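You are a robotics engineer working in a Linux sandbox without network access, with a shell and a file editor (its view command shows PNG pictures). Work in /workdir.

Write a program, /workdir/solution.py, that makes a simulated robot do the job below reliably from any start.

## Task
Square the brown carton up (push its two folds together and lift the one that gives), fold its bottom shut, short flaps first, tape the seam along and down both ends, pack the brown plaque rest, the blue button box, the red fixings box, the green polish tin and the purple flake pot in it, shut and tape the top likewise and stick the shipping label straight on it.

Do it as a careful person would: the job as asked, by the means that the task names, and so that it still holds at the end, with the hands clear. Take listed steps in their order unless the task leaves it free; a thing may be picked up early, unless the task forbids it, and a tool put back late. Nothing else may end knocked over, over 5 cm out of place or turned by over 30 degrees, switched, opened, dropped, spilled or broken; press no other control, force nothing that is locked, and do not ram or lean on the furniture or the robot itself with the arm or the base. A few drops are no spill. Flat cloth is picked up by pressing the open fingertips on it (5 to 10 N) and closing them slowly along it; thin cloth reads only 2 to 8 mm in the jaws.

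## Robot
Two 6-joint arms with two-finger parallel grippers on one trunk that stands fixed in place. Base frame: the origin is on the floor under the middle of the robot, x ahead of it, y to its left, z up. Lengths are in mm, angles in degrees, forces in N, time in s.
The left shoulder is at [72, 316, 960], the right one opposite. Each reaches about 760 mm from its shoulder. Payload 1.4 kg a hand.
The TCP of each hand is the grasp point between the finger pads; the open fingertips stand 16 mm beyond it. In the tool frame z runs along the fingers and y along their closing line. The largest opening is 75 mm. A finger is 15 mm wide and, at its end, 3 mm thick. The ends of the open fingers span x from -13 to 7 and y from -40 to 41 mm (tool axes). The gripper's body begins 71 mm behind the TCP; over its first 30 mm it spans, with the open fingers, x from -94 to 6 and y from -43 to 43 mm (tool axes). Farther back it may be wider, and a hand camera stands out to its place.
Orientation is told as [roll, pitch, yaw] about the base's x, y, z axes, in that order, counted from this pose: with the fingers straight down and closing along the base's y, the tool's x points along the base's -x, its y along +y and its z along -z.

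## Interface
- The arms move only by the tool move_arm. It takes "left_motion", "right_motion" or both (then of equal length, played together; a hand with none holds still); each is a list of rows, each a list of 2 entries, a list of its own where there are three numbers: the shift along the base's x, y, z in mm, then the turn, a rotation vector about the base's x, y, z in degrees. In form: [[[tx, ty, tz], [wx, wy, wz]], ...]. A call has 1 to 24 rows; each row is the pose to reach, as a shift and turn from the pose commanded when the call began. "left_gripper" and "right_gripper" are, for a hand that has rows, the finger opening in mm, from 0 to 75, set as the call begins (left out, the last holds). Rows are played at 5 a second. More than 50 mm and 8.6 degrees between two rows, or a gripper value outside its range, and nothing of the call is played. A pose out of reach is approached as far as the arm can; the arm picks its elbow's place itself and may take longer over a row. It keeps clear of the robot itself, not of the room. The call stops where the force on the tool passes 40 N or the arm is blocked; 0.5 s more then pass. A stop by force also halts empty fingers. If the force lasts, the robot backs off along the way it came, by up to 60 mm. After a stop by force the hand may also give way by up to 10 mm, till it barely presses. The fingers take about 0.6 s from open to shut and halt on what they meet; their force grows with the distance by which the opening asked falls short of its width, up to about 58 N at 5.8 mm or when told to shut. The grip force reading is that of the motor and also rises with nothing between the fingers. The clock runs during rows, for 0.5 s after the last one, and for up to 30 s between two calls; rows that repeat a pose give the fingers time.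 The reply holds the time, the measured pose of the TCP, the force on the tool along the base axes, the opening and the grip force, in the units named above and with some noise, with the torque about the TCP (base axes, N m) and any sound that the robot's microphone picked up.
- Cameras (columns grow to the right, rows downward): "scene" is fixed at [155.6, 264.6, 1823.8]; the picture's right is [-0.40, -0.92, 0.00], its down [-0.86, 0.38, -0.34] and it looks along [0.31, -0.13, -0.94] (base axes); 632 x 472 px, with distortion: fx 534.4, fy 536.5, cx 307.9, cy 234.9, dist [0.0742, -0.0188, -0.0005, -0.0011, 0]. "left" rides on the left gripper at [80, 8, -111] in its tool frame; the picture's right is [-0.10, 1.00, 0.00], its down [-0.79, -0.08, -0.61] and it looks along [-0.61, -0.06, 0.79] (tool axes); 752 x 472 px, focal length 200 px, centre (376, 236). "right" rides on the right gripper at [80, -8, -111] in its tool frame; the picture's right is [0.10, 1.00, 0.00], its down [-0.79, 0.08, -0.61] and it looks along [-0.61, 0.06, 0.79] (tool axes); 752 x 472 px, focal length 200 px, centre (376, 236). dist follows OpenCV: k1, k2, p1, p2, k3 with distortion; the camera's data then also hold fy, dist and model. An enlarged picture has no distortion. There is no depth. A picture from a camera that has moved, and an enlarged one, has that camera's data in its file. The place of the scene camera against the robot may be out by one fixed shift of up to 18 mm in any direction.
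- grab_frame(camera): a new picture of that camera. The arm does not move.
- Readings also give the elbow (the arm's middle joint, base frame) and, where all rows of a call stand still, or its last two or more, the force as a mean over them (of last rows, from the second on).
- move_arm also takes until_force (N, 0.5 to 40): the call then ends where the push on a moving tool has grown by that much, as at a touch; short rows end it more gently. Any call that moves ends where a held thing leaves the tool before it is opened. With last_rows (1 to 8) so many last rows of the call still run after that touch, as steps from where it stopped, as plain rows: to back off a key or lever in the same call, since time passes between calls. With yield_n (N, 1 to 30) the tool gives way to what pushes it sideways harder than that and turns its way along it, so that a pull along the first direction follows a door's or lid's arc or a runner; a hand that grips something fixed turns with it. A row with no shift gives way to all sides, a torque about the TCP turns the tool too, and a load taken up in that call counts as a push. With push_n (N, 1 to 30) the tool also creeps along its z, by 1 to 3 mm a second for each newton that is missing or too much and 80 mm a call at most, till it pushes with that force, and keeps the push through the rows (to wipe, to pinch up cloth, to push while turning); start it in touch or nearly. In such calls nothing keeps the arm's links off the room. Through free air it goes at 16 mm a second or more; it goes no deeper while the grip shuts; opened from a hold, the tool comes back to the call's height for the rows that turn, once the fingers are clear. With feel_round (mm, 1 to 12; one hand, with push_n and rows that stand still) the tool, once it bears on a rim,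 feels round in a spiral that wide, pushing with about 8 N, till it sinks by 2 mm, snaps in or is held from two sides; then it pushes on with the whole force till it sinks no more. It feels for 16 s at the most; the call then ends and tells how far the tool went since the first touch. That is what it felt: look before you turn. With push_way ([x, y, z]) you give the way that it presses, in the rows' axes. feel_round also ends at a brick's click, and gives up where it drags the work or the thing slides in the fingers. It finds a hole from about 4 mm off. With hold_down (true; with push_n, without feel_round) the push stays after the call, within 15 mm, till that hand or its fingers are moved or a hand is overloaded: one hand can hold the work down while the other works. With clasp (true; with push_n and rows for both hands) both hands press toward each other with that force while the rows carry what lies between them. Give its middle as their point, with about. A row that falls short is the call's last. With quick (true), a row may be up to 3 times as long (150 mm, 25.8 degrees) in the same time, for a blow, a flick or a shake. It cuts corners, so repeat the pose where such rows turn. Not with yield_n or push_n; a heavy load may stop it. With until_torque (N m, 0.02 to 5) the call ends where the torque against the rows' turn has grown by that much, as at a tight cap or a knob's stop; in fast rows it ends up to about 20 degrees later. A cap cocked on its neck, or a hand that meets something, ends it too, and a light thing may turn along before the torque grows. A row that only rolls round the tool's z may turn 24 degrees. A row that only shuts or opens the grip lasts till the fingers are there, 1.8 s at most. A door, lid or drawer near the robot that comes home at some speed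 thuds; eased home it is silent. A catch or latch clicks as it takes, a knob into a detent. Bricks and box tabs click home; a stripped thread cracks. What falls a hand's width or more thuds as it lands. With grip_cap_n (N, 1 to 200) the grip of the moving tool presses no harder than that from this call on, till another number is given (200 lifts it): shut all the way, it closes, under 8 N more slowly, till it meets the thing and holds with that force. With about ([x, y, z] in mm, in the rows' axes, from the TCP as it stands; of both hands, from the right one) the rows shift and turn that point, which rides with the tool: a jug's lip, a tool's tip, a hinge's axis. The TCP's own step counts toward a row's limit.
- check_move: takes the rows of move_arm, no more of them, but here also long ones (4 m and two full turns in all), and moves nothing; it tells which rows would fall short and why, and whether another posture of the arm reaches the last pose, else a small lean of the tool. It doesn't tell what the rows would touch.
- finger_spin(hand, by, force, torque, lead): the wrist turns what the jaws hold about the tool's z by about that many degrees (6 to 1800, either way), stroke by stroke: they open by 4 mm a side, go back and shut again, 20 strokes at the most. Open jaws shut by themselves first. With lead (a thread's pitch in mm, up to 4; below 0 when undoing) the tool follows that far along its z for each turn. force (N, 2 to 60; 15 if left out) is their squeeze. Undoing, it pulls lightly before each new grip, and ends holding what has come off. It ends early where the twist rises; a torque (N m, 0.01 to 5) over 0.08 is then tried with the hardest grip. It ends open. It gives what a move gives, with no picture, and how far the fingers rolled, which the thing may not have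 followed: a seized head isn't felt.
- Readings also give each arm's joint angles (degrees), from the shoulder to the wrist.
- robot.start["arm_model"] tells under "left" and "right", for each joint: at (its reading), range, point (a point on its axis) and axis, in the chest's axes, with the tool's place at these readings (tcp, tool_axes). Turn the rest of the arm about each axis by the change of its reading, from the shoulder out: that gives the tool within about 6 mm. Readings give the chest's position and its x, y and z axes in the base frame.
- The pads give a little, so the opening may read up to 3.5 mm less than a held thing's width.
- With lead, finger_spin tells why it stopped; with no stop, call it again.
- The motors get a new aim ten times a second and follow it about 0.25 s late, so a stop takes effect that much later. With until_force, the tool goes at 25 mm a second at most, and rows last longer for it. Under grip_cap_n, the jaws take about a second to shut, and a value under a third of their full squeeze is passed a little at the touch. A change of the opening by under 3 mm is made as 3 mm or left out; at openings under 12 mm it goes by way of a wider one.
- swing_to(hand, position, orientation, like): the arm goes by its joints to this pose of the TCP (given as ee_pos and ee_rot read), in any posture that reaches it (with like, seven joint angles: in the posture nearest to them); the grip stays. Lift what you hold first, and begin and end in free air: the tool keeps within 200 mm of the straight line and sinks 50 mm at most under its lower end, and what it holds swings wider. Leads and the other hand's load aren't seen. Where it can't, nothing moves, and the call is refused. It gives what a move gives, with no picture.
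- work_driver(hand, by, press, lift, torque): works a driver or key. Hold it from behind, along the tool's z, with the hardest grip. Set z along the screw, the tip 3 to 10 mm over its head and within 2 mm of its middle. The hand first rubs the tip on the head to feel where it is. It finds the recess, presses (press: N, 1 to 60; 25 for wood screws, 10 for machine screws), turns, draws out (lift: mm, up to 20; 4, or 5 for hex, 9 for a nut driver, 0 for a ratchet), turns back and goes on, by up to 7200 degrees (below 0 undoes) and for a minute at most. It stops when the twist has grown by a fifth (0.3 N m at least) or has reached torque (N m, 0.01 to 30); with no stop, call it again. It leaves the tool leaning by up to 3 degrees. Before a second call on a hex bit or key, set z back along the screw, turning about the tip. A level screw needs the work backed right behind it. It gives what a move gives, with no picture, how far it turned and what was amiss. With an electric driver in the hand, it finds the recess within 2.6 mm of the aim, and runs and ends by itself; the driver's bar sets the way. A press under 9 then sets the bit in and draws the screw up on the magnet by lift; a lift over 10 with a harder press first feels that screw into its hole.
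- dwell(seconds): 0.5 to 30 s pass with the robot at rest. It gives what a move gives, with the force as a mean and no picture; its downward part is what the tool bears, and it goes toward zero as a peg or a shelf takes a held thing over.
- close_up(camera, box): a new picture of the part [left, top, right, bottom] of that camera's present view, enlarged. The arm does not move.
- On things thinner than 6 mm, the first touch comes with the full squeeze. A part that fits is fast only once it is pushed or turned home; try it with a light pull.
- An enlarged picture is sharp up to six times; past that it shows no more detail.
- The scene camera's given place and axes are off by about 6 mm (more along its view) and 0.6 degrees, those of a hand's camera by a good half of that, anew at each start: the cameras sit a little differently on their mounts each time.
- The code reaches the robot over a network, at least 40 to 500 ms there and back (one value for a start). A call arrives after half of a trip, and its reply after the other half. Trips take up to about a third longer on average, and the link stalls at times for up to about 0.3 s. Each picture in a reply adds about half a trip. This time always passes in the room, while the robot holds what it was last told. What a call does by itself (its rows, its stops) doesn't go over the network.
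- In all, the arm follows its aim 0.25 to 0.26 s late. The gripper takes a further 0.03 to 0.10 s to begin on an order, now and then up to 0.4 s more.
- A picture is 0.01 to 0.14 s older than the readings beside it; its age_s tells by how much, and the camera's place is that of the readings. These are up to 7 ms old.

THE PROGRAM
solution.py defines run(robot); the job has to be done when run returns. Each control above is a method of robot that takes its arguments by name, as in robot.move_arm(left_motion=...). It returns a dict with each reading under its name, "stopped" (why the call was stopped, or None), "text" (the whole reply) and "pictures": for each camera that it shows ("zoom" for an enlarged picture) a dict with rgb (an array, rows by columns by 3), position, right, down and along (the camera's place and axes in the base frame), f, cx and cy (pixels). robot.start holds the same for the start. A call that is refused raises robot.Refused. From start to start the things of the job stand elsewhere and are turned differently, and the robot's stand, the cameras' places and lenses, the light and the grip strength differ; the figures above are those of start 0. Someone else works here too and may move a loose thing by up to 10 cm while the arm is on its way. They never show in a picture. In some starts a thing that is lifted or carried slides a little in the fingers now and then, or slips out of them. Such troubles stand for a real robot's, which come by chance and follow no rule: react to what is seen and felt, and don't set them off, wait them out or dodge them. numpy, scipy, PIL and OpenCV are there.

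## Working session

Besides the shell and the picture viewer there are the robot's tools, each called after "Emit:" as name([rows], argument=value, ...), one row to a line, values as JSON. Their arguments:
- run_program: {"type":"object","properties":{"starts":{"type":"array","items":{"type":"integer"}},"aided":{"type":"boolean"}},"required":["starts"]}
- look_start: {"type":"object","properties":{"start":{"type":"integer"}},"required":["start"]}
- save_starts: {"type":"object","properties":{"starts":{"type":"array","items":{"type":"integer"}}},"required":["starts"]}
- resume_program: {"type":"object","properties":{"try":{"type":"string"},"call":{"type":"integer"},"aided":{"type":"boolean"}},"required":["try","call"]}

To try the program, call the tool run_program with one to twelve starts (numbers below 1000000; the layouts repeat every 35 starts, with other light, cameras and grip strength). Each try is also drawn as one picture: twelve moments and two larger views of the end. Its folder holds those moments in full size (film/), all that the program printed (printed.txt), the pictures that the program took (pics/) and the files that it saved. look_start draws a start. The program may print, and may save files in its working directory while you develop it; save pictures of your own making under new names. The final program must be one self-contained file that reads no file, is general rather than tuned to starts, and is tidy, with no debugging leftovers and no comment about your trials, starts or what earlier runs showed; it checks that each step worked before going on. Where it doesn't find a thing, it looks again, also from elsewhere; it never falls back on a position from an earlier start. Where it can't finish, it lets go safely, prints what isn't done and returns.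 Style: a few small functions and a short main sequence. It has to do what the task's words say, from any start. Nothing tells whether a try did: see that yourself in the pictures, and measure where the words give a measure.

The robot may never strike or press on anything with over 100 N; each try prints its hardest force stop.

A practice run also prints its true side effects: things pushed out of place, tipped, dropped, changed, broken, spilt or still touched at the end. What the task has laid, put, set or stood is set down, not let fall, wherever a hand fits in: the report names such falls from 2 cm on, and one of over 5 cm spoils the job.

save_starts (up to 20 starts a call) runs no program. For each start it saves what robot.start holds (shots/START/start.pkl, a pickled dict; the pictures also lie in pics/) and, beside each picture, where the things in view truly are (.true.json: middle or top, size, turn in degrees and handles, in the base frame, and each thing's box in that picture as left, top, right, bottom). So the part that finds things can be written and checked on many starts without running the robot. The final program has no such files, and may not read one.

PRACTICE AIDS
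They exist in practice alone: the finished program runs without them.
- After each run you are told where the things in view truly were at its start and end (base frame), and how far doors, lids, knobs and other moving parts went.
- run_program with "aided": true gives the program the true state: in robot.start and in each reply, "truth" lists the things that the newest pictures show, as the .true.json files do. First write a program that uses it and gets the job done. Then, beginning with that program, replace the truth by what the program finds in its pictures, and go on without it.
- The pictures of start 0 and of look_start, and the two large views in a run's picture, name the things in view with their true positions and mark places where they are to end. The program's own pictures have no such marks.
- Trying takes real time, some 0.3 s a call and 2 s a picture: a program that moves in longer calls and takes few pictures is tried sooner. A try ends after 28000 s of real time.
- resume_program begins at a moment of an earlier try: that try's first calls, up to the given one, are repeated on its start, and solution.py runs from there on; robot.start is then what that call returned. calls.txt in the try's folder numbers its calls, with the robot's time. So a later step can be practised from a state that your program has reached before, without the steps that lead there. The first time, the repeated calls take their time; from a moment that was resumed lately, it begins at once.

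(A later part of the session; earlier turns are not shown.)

```bash
cd /workdir; cat dev/src/4_steps*
```

```text
# ---------------------------------------------------------------- the bench

AHEAD, ON_THE_LEFT, ON_THE_RIGHT = Place(450, 0, 0), Place(480, 400, 0), Place(470, -380, 0)


class Bench:
    """Where the things of the job were last seen, and where the carton is worked on."""

    def __init__(self, rig, views):
        def find(name, faces, region, reach, twist):
            for view in views:
                view.eye, view.axes = rig.camera_pose(view.camera, view.joints, rig.errors[view.camera])
            place, score, _ = fit([overhead(views, faces[0][0][0, 2])], faces, region, reach, twist)
            if score < FAINT:
                raise Failed(f"the {name} is not to be seen")
            return place

        points = adjust(rig, views)
        self.carton = find("carton", FLAT_CARTON, AHEAD, 200, 40)
        x, y, z = self.carton.local(points).T
        rig.table = rig.table + (np.median(z[(abs(x) < 130) & (abs(y) < 200)]) - FLAT_HEIGHT) * Z
        self.board = find("packing board", PACKING_BOARD, ON_THE_RIGHT, 200, 20)
        self.gun = find("tape gun", GUN, self.board, 200, 40)
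        self.label = find("label", label_shape(LABEL_HEIGHT), self.board, 150, 15)
        self.items = {item: find(item.name, item.shape(), ON_THE_LEFT, 320, item.twist) for item in ITEMS}
        among_items = Place(*np.mean(list(self.items.values()), 0)[:2], self.items[ITEMS[0]].yaw)
        self.order = find("order board", ORDER_BOARD, among_items, 40, 5)
        x, y, z = points.T
        free_to = np.percentile(np.r_[x[(x > 540) & (abs(y + 30) < 110) & (z > 40)], 900], 5)
        self.plan(find("table's edge", TABLE_EDGE, AHEAD.moved(-150), 140, 6).x, free_to)

    def plan(self, table_edge, free_to):
        """Picks the carton's places, between the table's edge and whatever stands at the back."""
        edge = max(self.board.at(-170, 140)[1], self.board.at(170, 140)[1], self.gun.at(*ROLL)[1] + 52)
        goods = np.concatenate([rim(item.shape(), place) for item, place in self.items.items()])
        self.obstacles = np.r_[goods, rim(ORDER_BOARD, self.order), rim(PACKING_BOARD, self.board), rim(GUN, self.gun),
                               rim(TABLE_EDGE, Place(free_to - 15, 0, 0))]
        self.spot = Place(max(table_edge + 100, 415), max(edge + 220, min(goods[:, 1].min() - 240, 0)), 0)
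        self.taping = Place(max(np.clip(free_to - 190, 425, 445), table_edge + 70), max(edge + 120, -45), -81)
        self.packing = self.spot._replace(x=min(self.spot.x, self.taping.x - 10))
        self.turning = self.spot._replace(y=max(self.spot.y, edge + 258))
        self.flat = max((Place(x, y, 0) for x in np.arange(max(table_edge + 60, 290), 530, 10)
                         for y in edge + np.arange(200, 270, 3)), key=self.ease_of_opening)

    def ease_of_opening(self, flat):
        """Room for the flat carton and for a finger beside each fold, less a little for lying off the spot."""
        x, y, z = flat.local(self.obstacles).T
        carton = np.maximum(abs(x) - 130, abs(y) - 200)
        fingers = np.max([abs(y) - np.where(y > 0, 214 + z, 220 + .3 * z), -12 - x, x - 8 - z], axis=0)
        return min(carton.min(), fingers.min(), 14) - abs(vec(*flat) - self.spot) @ (.08, .02, .5)


def take_stock(rig):
    """Calibrates the arms and finds the things, if need be with more pictures from elsewhere."""
    views = survey(rig)
    with suppress(Failed):
        return Bench(rig, views)
    return Bench(rig, views + survey(rig, .6))


def see_carton(rig, bench, shapes, guess=None):
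    """Finds the carton anew and tells which of the shapes it has."""
    stand_back(rig, bench.spot.y)
    state, bench.carton = locate(rig, "carton", shapes, guess or bench.carton)
    return state


# ---------------------------------------------------------------- squaring up

def finger(hand, lean, yaw=0):
    """Fingers that lean in from the hand's own side."""
    return pointing(yaw, 0, -SIDE[hand] * lean)


def drag_flat(rig, start, goal):
    """Sets two fingertips on the flat carton and drags it, aiming beyond the goal as the soft arms lag."""
    def press(hand, place, height, force=0):
        return place.aim((0, 130 * SIDE[hand], height), pointing(-place.yaw, 4), -force * Z).shifted(-at_touch[hand])

    at_touch = dict.fromkeys(SIDE, ZERO)
    rig.both(press, [(start, 130), (start, 25)], grip=0)
    rig.both(press, [(start, 5)], step=8, rest=1)
    at_touch = {hand: rig.lag(hand) for hand in SIDE}
    beyond = Place(*(goal.at() + 16 * unit(goal.at() - start.at()))[:2], goal.yaw)
    rig.both(press, [(start, 5, 3), (beyond, 5, 3), (beyond, 5, 3), (goal, 12)], step=10)
    rig.both(press, [(goal, 130)])


def left_fold(base, shear, force=0):
    """The left finger as a stop beside the left fold, with the walls opened by `shear`."""
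    y, z = np.interp(shear, (45, 75, 110), (122, 117, 135)), np.interp(shear, (45, 75), (1, 30))
    return base.aim((0, y, z), finger("left", np.interp(shear, (70, 110), (28, 50))), -force * Y)


def prise(rig, base):
    """Pushes the two folds together and lifts the right one as it gives. `base` is the wall on the table."""
    def at_fold(hand, shear, force=0, away=0, up=0):
        along, out = vec(0, -cos(shear), sin(shear)), vec(0, -sin(shear), -cos(shear))
        fold, share = WIDTH * along - LENGTH / 2 * Y, np.interp(shear, (30, 90), (0, 1))
        point = fold + (1 - share) * vec(0, -5, -6) + share * (6 * out - 16 * along + 3 * Z)
        aim = base.aim(point, finger("right", np.interp(shear, (20, 90), (0, 15))), force * unit(122 * Y - fold))
        aim = aim if hand == "right" else left_fold(base, min(shear, 52), force)
        return aim.shifted(vec(0, SIDE[hand] * away, felt_table[hand] + up))

    felt_table = dict.fromkeys(SIDE, 0)
    rig.both(at_fold, [(2, 0, 11, 120), (2, 0, 11, 30)], grip=0)
    rig.both(at_fold, [(2, 0, 11, -8)], step=8, rest=1)
    felt_table = {hand: min(rig.where(hand)[2] - 1, 5) for hand in SIDE}
    touch, squeeze = [(2, 0, 11), *np.linspace((2, 0), (3.5, 10), 5)], [*np.linspace((4, 13), (6, 24), 5), (8, 25)]
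    for stages, least_span in ((touch, 393), (squeeze, 380)):
        rig.both(at_fold, stages, step=12)
        if rig.span() < least_span:
            raise Stopped("a finger has missed its fold")
    rig.both(at_fold, [(12, 22), (20, 14), (30, 9), (45, 6), (60, 5), (75, 4)], step=20)
    rig.both(at_fold, [(60,), (45,), (30,), (20,), (15, 0, 15, 10), (15, 0, 15, 110)])


def overbend(rig, base, shear, goal, seconds):
    """Takes the raised fold between the fingers and bends the walls past square, so that they spring back to it."""
    def top_fold(place, angle, push=0, press=0, away=0):
        y = np.interp(angle, (60, 90, 110), (42, 31, 24)) - LENGTH / 2 - WIDTH * cos(angle)
        axes = finger("right", np.interp(angle, (110, 150), (30, 0)))
        return place.aim((0, y - away, WIDTH * sin(angle) + 7 + away), axes, push * Y - press * Z, TIP + 20 * Y)

    stop, start = left_fold(base, shear), top_fold(base, shear)
    rig.grip("right", 40)
    rig.move([stop.shifted(vec(0, y, z)) for y, z in ((40, 150), (12, 10), (0, 0))],
             [start.shifted(vec(0, -y, z)) for y, z in ((70, 70), (22, 25), (18, 0), (0, 0))])
    stages = [(base, angle) for angle in (45, 60, 75) if angle > shear] + [(goal, angle) for angle in (90, 100, 110)]
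    rig.move([left_fold(place, angle, 3) for place, angle in stages],
             [top_fold(place, angle, 3, np.interp(angle, (90, 110), (3, 10))) for place, angle in stages], step=25)
    rig.move(rig.shifted("left", vec(0, 40, 20), vec(0, 90, 60), vec(0, 170, 130)), [top_fold(goal, 115, 0, 8)])
    rig.move(right=[top_fold(goal, 125, 0, 4), top_fold(goal, 135, 0, 4)], step=8)
    rig.wait(seconds)
    release = (120, 0), (110, 0), (100, 0), (90, 8), (80, 15), (75, 50)
    rig.move(right=[top_fold(goal, angle, away=away) for angle, away in release], step=20)


SHEARS = {shear: lying(standing(FLAP, shear=shear), FLAP + DEPTH / 2, shear) for shear in range(10, 110, 8)}
SHEARS[2] = [(corners - WIDTH / 2 * Y, None) for corners, _ in FLAT_CARTON]


def square_up(rig, bench):
    """Drags, prises or overbends the carton, as its looks call for, till it stands square."""
    guess, most = bench.carton.moved(y=WIDTH / 2), 2
    for attempt in range(10):
        shear = see_carton(rig, bench, {shear: faces for shear, faces in SHEARS.items() if shear <= most}, guess)
        guess, flat = bench.carton, bench.carton.moved(y=-WIDTH / 2)
        if shear > 80:
            return
        with rig.backing_off():
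            if shear > 10:
                guess, most = bench.spot._replace(x=np.clip(bench.spot.x, flat.x - 40, flat.x + 40)), 110
                overbend(rig, bench.carton, shear, guess, 5 if shear < 50 else 12)
            elif bench.ease_of_opening(flat) > bench.ease_of_opening(bench.flat) - 3 - 3 * attempt:
                most = 42
                prise(rig, bench.carton)
            else:
                guess = bench.flat.moved(y=WIDTH / 2)
                drag_flat(rig, flat, bench.flat)
    raise Failed("the carton does not stay square")


# ---------------------------------------------------------------- moving the carton

BOTTOM_UP, UPRIGHT = FLAP, 2


def tip_forward(rig, start, hold, goal, set_down):
    """Clasps the short walls at `hold` (x, z), gives the carton a quarter turn and stands it on the goal."""
    def clasp(hand, place, point, pitch, force=8, away=0, spread=60):
        s = SIDE[hand]
        return place.aim((point[0], s * (LENGTH / 2 + CARD + away), point[1]), pointing(90 * s, -spread, s * pitch),
                         -s * force * Y, TIP_EDGE)

    # A low hold leaves the last degrees to the table, so that the hands stay above what lies beside the carton.
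    short = np.interp(set_down[1], (100, 130), (18, 0))
    touch = set_down + (hold[1] * (cos(short) - 1) - set_down[1] * sin(short), hold[1] * sin(short))
    last, spread = 22 - short, 60 - short / 2
    rig.grip("left", 52)
    rig.grip("right", 0)
    rig.both(clasp, [(start, (hold[0], 205), -50, 0, 60, 40), (start, hold + (0, 8), -68, 0, 20, 40)])
    rig.both(clasp, [(start, hold, -68, 0), (start, hold, -68)], step=15, rest=2)
    rig.both(clasp, [(start, hold + (0, 40), -68), (goal, (0, 205), -53), (goal, (touch[0], 205), -23),
                     (goal, touch + (0, 30), last)], step=25)
    rig.both(clasp, [(goal, touch, last), (goal, set_down, last, 5, 0, spread)], step=10, rest=2)
    rig.both(clasp, [(goal, set_down, last, 0, 0, spread), (goal, set_down + (0, 10), last, 0, 10, 35)], step=15)
    rig.both(clasp, [(goal, set_down + (0, 80), 10, 0, 55, 45)])


def slide(rig, floor, half, way):
    """Pinches two opposite walls, `half` from the middle, and leads the carton along the way."""
    def pinch(hand, place, force=0, away=0, up=0):
        s = SIDE[hand]
        aim = place.aim((0, s * (half + CARD + away), max(92, floor + 35) + up), DOWN, -s * force * Y)
        return aim._replace(axes=finger(hand, 55 - up / 4, .8 * place.yaw + 10 * s))

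    rig.both(pinch, [(way[0], 0, 50, 60), (way[0], 0, 20)], grip=0)
    rig.both(pinch, [(way[0],)] + [(place, 5) for place in way] + [(way[-1],)], step=18)
    rig.both(pinch, [(way[-1], 0, 20), (way[-1], 0, 50, 60)])


def bring(rig, bench, floor, faces, goal):
    """Slides and turns the standing carton to the goal, an eighth of a turn at a time, allowing for its lag."""
    for attempt in range(9):
        start = bench.carton
        if start.near(goal, 12 + attempt, 3.5 + attempt / 2):
            return
        sense = np.sign(goal.yaw - start.yaw)
        error = goal.yaw - start.yaw + 1.5 * sense
        first = wrap(start.yaw + 14 * sense, 90) - 14 * sense
        last = np.clip(first + error, -45, 45)
        pivot = bench.packing if abs(error) > 12 else start
        end = goal if last == first + error else pivot
        way = [Place(*p) for p in np.linspace((start.x, pivot.y, first), (*pivot[:2], last), 5)]
        breadth = LENGTH if abs(wrap(start.yaw - first, 180)) < 45 else WIDTH
        with rig.backing_off():
            slide(rig, floor, breadth / 2, [start._replace(yaw=first), *way, end._replace(yaw=last)])
        see_carton(rig, bench, {0: faces}, end._replace(yaw=start.yaw + last - first))
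    raise Failed("the carton cannot be slid into place")


def turn_over(rig, bench, before, after, hold, set_down):
    for _ in range(3):
        with rig.backing_off():
            tip_forward(rig, bench.carton, vec(*hold), bench.turning, vec(*set_down))
        if see_carton(rig, bench, {False: before, True: after}, bench.turning):
            return
    raise Failed("the carton cannot be turned over")


def stand_bottom_up(rig, bench):
    turn_over(rig, bench, SHEARS[90], standing(BOTTOM_UP), (0, 138), (50, 136))


def stand_upright(rig, bench):
    on_its_side = lying(standing(UPRIGHT), UPRIGHT + DEPTH / 2)
    bring(rig, bench, BOTTOM_UP, taped(BOTTOM_UP), bench.turning)
    turn_over(rig, bench, taped(BOTTOM_UP), on_its_side, (-15, 143), (8, 103))
    turn_over(rig, bench, on_its_side, standing(UPRIGHT), (-40, 138), (50, 95))


# ---------------------------------------------------------------- flaps and tape

def at_flap(hand, place, hinge, axes, angle, force, away, radius=57):
    """On the outside of the hand's own flap, folded by this angle; `hinge` is the crease's half span and height."""
    inward = -SIDE[hand] * Y
    along, out = inward * sin(angle) + Z * cos(angle), Z * sin(angle) - inward * cos(angle)
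    point = hinge[1] * Z - hinge[0] * inward + radius * along + (CARD + away) * out
    return place._replace(yaw=wrap(place.yaw, 90)).aim(point, axes, -force * out, TIP_EDGE)


def fold_short_flaps(rig, bench, floor):
    """Bends both short flaps far in, so that they spring back to about level."""
    def flap(hand, angle, force=0, away=0):
        axes = pointing(-90 * SIDE[hand], np.interp(angle, (0, 90, 135, 160), (60, 45, 30, 10)))
        return at_flap(hand, bench.carton, (LENGTH / 2, floor + DEPTH), axes, angle, force, away)

    for _ in range(3):
        with rig.backing_off():
            rig.both(flap, [(-20, 0, 50), (-20, 0, 10)], grip=0)
            rig.both(flap, [(0,), (22, 2), (45, 3), (68, 3), (90, 3), (110, 3), (130, 3), (150, 3)], step=20)
            rig.wait(22)
            rig.both(flap, [(110,), (85,), (70, 0, 30), (30, 0, 70)])
        if see_carton(rig, bench, {angle: standing(floor, (angle, 0)) for angle in (0, 50, 72, 79, 82, 85, 88)}) > 75:
            return
    raise Failed("the short flaps do not stay folded")


def holding(seam, top, y=-8, up=0, force=11, against=0):
    """The left finger, laid across the shut flaps."""
    return seam.aim((-10, y, top + 2 + up), finger("left", 58, 5), vec(against, 0, -force))


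def fold_long_flaps(rig, bench, floor):
    """Shuts both long flaps and leaves the left finger on the seam."""
    def flap(hand, angle, force=0, away=0):
        axes = finger(hand, 58, 12 * SIDE[hand])
        return at_flap(hand, bench.carton, (WIDTH / 2, floor + DEPTH + 2), axes, angle, force, away)

    seam, top = bench.carton.moved(yaw=90), floor + DEPTH + 4
    rig.both(flap, [(0, 0, 60), (0, 0, 15)], grip=0)
    rig.both(flap, [(0,), (22, 3)], step=20)
    for force in range(9, 26, 4):
        rig.both(flap, [(28, force)], rest=6)
        if rig.span() < 113:
            break
    else:
        raise Stopped("the long flaps jam on the short ones")
    rig.both(flap, [(50, 4), (68, 3), (90, 6)], step=20)
    rig.wait(8)
    rig.move([holding(seam, top, 25, 8, 0), holding(seam, top, -8, 8, 0), holding(seam, top)], step=12)
    rig.move(right=rig.shifted("right", vec(0, -15, 30), vec(0, -80, 70)) + [watching("right", seam.y)], rest=1)


GUN_GRIP, GUN_HAND = vec(-55, -18, 0), pointing(0, 14)
GUN_MIDDLE, ROLLER = (vec((35, -5, 0), (142, -47, 0)) - GUN_GRIP) @ GUN_HAND


def gun_level(bench, place):
    return 0 if bench.board.covers(place.moved(*ROLL), 340, 280) else -BOARD


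def at_gun(bench, place, up=0):
    return place.aim(GUN_GRIP + (gun_level(bench, place) + GUN_HEIGHT + up) * Z, GUN_HAND, at=ZERO)


def handle_edges(rig):
    """The edges in that part of the right hand's picture where the gripped handle is."""
    return rig.look("right").edges[12:138, 312:488]


def approach_gun(rig, bench, place):
    """Brings the open hand over the gun's handle, on its board or on the table, and gives the gun's place."""
    def shape_at(place):
        return [(corners + gun_level(bench, place) * Z, colour) for corners, colour in GUN]

    for _ in range(3):
        place = home_in(rig, "right", 55, "tape gun", shape_at, lambda seen: at_gun(bench, seen, 170), place, twist=30)
        rig.move(right=[at_gun(bench, place, 65)], rest=1)
        if still_there(rig, "right", shape_at(place), place):
            break
    return place


def grip_gun(rig, bench, place):
    rig.move(right=[at_gun(bench, place)], step=20, rest=1)
    if not rig.take("right", Load(at_gun(bench, bench.gun), 22, 3.2, GUN_MIDDLE)):
        raise Stopped("the fingers have missed the tape gun")


def lift_gun(rig):
    rig.move(right=rig.shifted("right", 10 * Z, 200 * Z), step=30, rest=2)


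def at_roller(place, x, z, slope, force=ZERO):
    """The gun upright over the place's x axis, its roller at (x, z) and its nose down by `slope`."""
    return place.aim((x, 0, z), turn(90 * X) @ turn(-slope * Z) @ GUN_HAND, force, ROLLER)


def beside(seam, top):
    return at_roller(seam.moved(0, -170, -20), 110, top + 45, 48)


def take_gun(rig, bench, ready):
    """Brings the gun to the ready pose. If it swivels in the fingers, it is laid down and taken anew."""
    def sits_firmly():
        return cv2.matchTemplate(handle_edges(rig), seated, cv2.TM_CCORR).max() > .38 * (seated ** 2).sum()

    place = bench.gun = approach_gun(rig, bench, bench.gun)
    for _ in range(5):
        grip_gun(rig, bench, place)
        seated = handle_edges(rig)[3:-3, 3:-3]
        lift_gun(rig)
        if sits_firmly():
            rig.swing(right=ready)
            if sits_firmly():
                return
        rig.put_back("right")
        place = approach_gun(rig, bench, bench.gun)
    raise Failed("the tape gun does not sit firmly in the fingers")


def lay_gun_down(rig, bench):
    """Lays the gun in its place. If it has slipped out, it is looked for and picked up first."""
    for _ in range(5):
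        with rig.backing_off():
            if "right" in rig.load and not rig.holds("right"):
                rig.swing(grip=55, rest=2, left=watching("left"), right=bench.gun.aim((-110, 0, 370), pointing(0, 25)))
                place = locate(rig, "tape gun", {"at rest": GUN}, bench.gun, ["scene", "right"], 220, 90)[1]
                grip_gun(rig, bench, approach_gun(rig, bench, place))
                lift_gun(rig)
            rig.put_back("right")
            return
    raise Failed("the tape gun cannot be laid back")


def run_tape(rig, seam, top):
    """Rolls a strip up the far wall, along the seam and down the near wall. Tells whether it sounded whole."""
    def roller(x, z, *more):
        droop = np.interp(x, (-140, 100), (top / 22, 0))
        return at_roller(seam.moved(y=-droop), x, top + z, *more)

    def roll(held_at, stages, step):
        rig.move([holding(seam, top, held_at, against=-stage[3][0] if stage[3:] else 0) for stage in stages],
                 [roller(*stage) for stage in stages], step=step)
        if np.linalg.norm(rig.lag("right")) > 35:
            raise Stopped("the tape gun has caught on the carton")

    wall, edge = LENGTH / 2 + 15, LENGTH / 2 - 8
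    rig.move(right=[roller(wall + 20, 40, 60)])
    roll(-8, [(wall + 17, -58, 82)], 15)
    rig.listen()
    roll(-8, [(wall, -58, 82, -7 * X)] * 3 + [(wall, 0, 77, -7 * X)], 5)
    began = rig.listen().endswith("rip")
    roll(-8, [(wall + 3, 0, 75), (wall + 3, 24, 62), (102, 24, 55), (96, 12, 55, -7 * Z), (50, 12, 52, -8 * Z)], 9)
    rig.move([holding(seam, top, y, 25, 0) for y in (-3, 50)] + [holding(seam, top, 50)], step=15)
    hop = (-edge, 18, 45), (-wall - 5, 18, 40), (-wall - 5, -14, 36)
    roll(50, [(40, 12, 52, -9 * Z), (-edge, 12, 45, -9 * Z), *hop], 10)
    roll(50, [(-wall, -14, 36, 9 * X), (-wall, -30, 36, 9 * X)], 5)
    whole = began and "snap" not in rig.listen()
    roll(50, [(-wall, -60, 35, 9 * X), (-wall, -60, 49, 8 * X), (-wall, -60, 60, 8 * X)], 5)
    roll(50, [(-wall - 22, -60, 60), (-wall - 22, 30, 55)], 15)
    rig.move(right=[roller(-80, 45, 50), beside(seam, top)])
    rig.move(rig.shifted("left", vec(0, 10, 40), vec(0, 100, 80)))
    return whole


def is_taped(rig, seam, top):
    """Whether tape, warmer in colour than the card, lies on both sides of the whole seam and down the near wall."""
    def least_contrast(misfit):
        rgb = sample(view.rgb, view.pixels(points + misfit * seam.axes[:, 1])) + 1.0
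        warmth = np.log(rgb[..., 0] / rgb[..., 2]).reshape(len(points), 4, -1).mean(2)
        return (warmth[:, :2].min(1) - warmth[:, 2:].mean(1)).min()

    middles = [seam.at(x, 0, top) for x in range(-110, 111, 10)]
    middles += [seam.at(-LENGTH / 2 - CARD, 0, top - z) for z in (14, 24, 34)]
    points = np.array(middles)[:, None] + np.r_[-12:-3, 4:13, -60:-51, 52:61][:, None] * seam.axes[:, 1]
    view = rig.look("right", points.reshape(-1, 3))
    return max(map(least_contrast, (-8, 0, 8))) > .06


def shut_and_tape(rig, bench, floor):
    """Shuts the upper end, short flaps first, and tapes it till a whole strip is heard and seen."""
    fold_short_flaps(rig, bench, floor)
    held = {angle: standing(floor, (90 if angle else 86, angle)) for angle in (0, 50, 90)}
    free = {**held, 78: standing(floor, (90, 78)), 90: taped(floor)}
    fold, top = 0, floor + DEPTH + 4
    for _ in range(6):
        bring(rig, bench, floor, free[fold], bench.taping)
        whole = False
        with rig.backing_off():
            fold_long_flaps(rig, bench, floor)
            shapes = held if fold < 78 else {90: free[90]}
            fold, bench.carton = locate(rig, "carton", shapes, bench.carton, ["scene", "right"])
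            if fold != 90:
                raise Stopped("a long flap has sprung up")
            seam = bench.carton.moved(yaw=90)
            take_gun(rig, bench, beside(seam, top))
            whole = run_tape(rig, seam, top)
        lay_gun_down(rig, bench)
        fold = see_carton(rig, bench, {90: free[90]} if whole else free)
        if whole and is_taped(rig, bench.carton.moved(yaw=90), top):
            return
    raise Failed("no whole strip of tape stays on the seam")


def shut_bottom(rig, bench):
    # With all its flaps open the carton shears easily, so it is slid only if it has to be.
    if not bench.carton.near(bench.turning, 40, 10):
        bring(rig, bench, BOTTOM_UP, standing(BOTTOM_UP), bench.turning)
    shut_and_tape(rig, bench, BOTTOM_UP)


def shut_top(rig, bench):
    bring(rig, bench, UPRIGHT, SPREAD[-40], bench.packing)
    shut_and_tape(rig, bench, UPRIGHT)
```

```bash
cd /workdir; ls runs/100_start203; ls runs/100_start203/film; ls runs/100_start203/pics | tail -8; cat runs/100_start203/printed.txt | head -40; cat T; echo; ./T 100_start174; ./T 100_start203
```

```text
calls.txt
film
film.png
pics
printed.txt
solution.py
00_0s.png
01_38s.png
02_86s.png
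03_123s.png
04_180s.png
05_285s.png
06_358s.png
07_493s.png
08_612s.png
09_844s.png
10_987s.png
11_1128s.png
496_zoom.json
496_zoom.png
510_zoom.json
510_zoom.png
511_zoom.json
511_zoom.png
512_zoom.json
512_zoom.png
Backing off: stopped in row 6 (left hand): the held thing left the tool; the commanded pose is now the measured one
Backing off: a pose is out of reach
The carton is packed, taped and labelled.
#!/usr/bin/env python
"""condensed tape attempts of the last batch (or run prefix)"""
import glob,re,sys
n=sys.argv[1] if sys.argv[1:] else sorted(glob.glob('/workdir/runs/*'))[-1].split('/')[-1][:3]
for d in sorted(glob.glob(f'/workdir/runs/{n}*'),key=lambda d:int(d.split('start')[1])):
    out=None; snd=''
    for l in open(d+'/log.txt'):
        if l.startswith('==') and 'take_gun' in l: out='%s %s:'%(d.split('start')[1],l.split()[1])
        if out is None: continue
        if 'NOTE' in l: snd=''.join(c for w,c in (('rip','r'),('snap','S'),('thud','T'),('left the tool','L'),('passed its','F'),('blocked','B'),('reach','O')) if w in l)
        elif l.startswith('    .'):
            if 'run_tape' in l or snd: out+=' '+(snd or '-')
            snd=''
        elif l.startswith('SEE') and 'carton' in l: print(out,'|',re.sub(r' off .*? s| cpu\d+| tilt 90| t\d+ carton',' ',l[4:].strip())); out=None
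    if out: print(out)
Traceback (most recent call last):
  File "/workdir/./T", line 7, in <module>
    for l in open(d+'/log.txt'):
             ~~~~^^^^^^^^^^^^^^
FileNotFoundError: [Errno 2] No such file or directory: '/workdir/runs/100_start174/log.txt'
Traceback (most recent call last):
  File "/workdir/./T", line 7, in <module>
    for l in open(d+'/log.txt'):
             ~~~~^^^^^^^^^^^^^^
FileNotFoundError: [Errno 2] No such file or directory: '/workdir/runs/100_start203/log.txt'
```

```bash
cd /workdir; python - <<'E'
import glob
from PIL import Image, ImageDraw
ds=sorted(glob.glob('runs/100_*'))
W=420;H=314
m=Image.new('RGB',(W*4,H*3))
for i,d in enumerate(ds):
    p=sorted(glob.glob(d+'/pics/*.png'))[-1]
    im=Image.open(p).convert('RGB'); im.thumbnail((W,H))
    ImageDraw.Draw(im).text((3,3),d[-3:],fill=(255,0,0))
    m.paste(im,(W*(i%4),H*(i//4)))
m.save('view/m2.png')
E
```

```text
(no output)
```

View /workdir/view/m2.png

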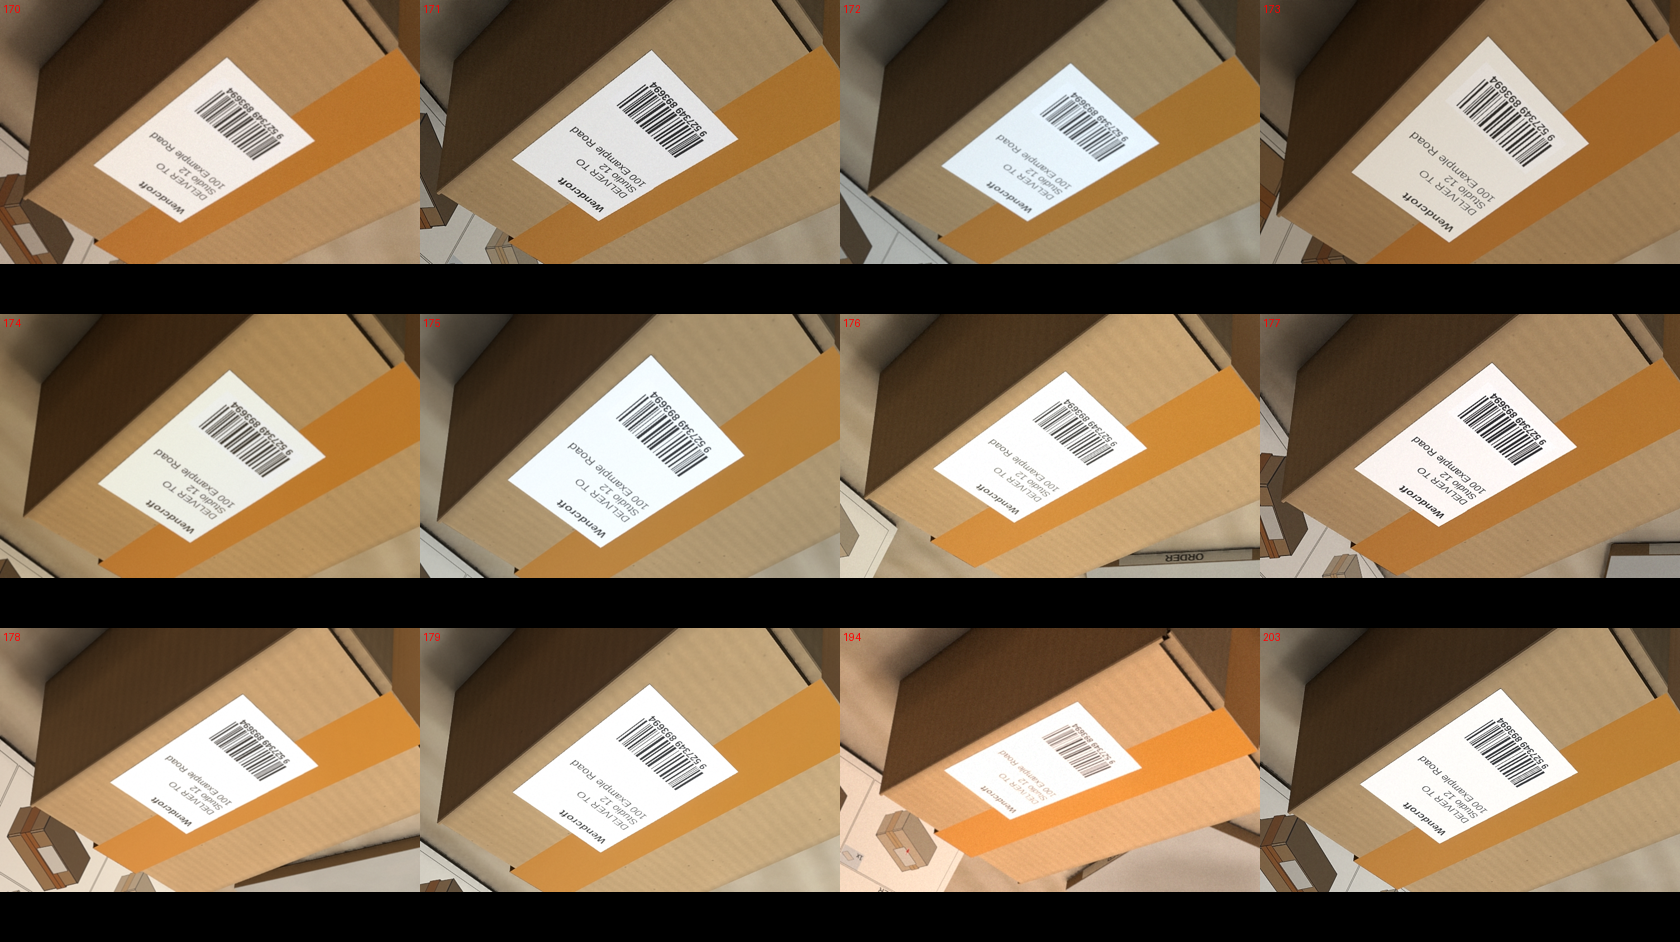

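View /workdir/runs/100_start203/film.png

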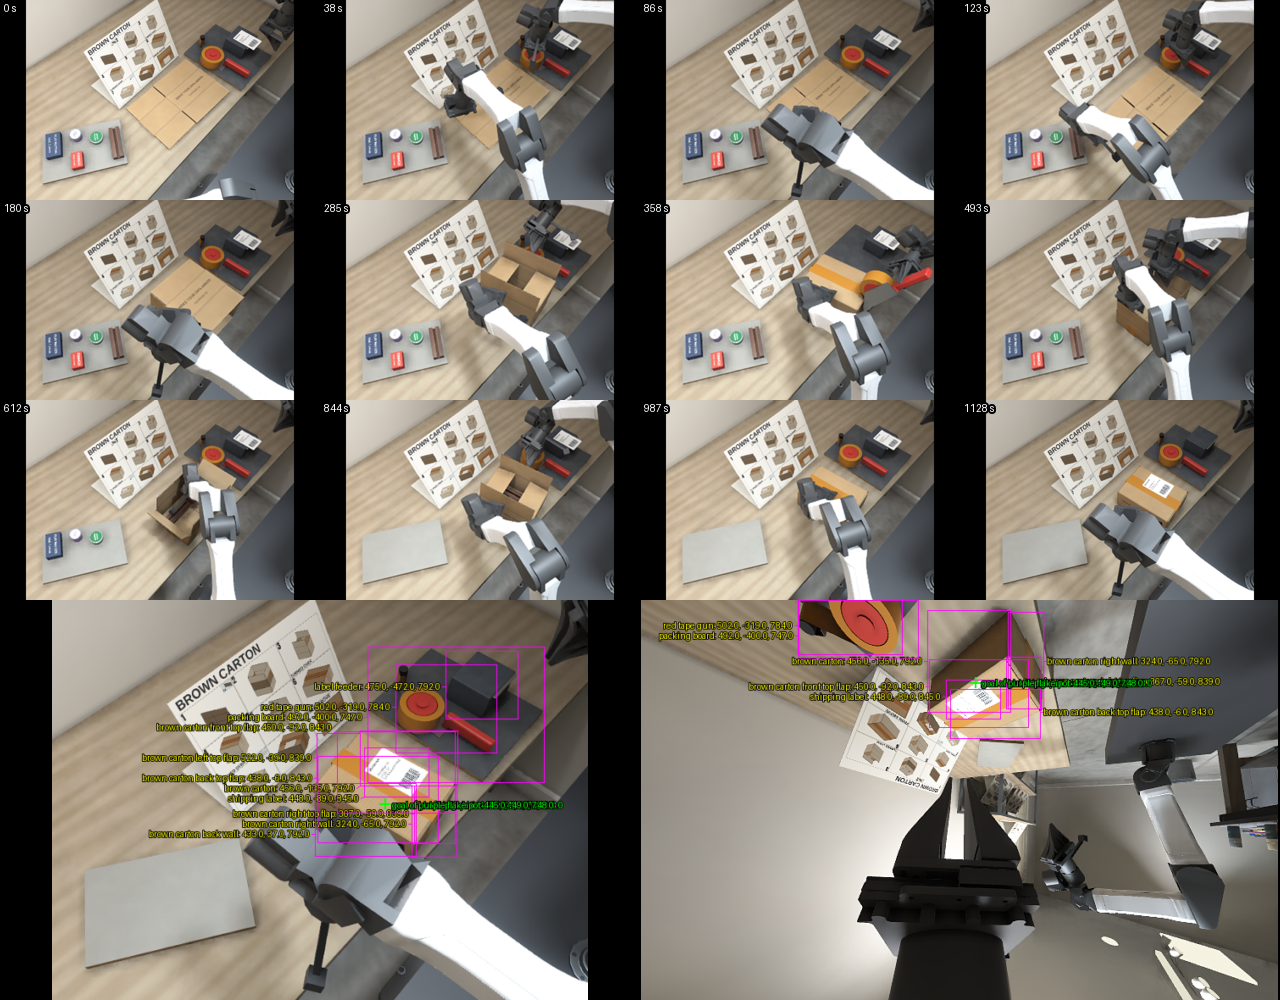

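```bash
cd /workdir; head -5 runs/100_start174/calls.txt; grep -n -i "snap\|rip" runs/100_start174/calls.txt | grep -v grip | head; ls runs | grep -E "start(34|69|104|139)$"
```

```text
1 3.4 s move_arm
2 4.3 s swing_to
3 5.1 s swing_to
4 5.2 s grab_frame
5 5.4 s grab_frame
075_start34
087_start69
092_start104
093_start104
094_start139
```

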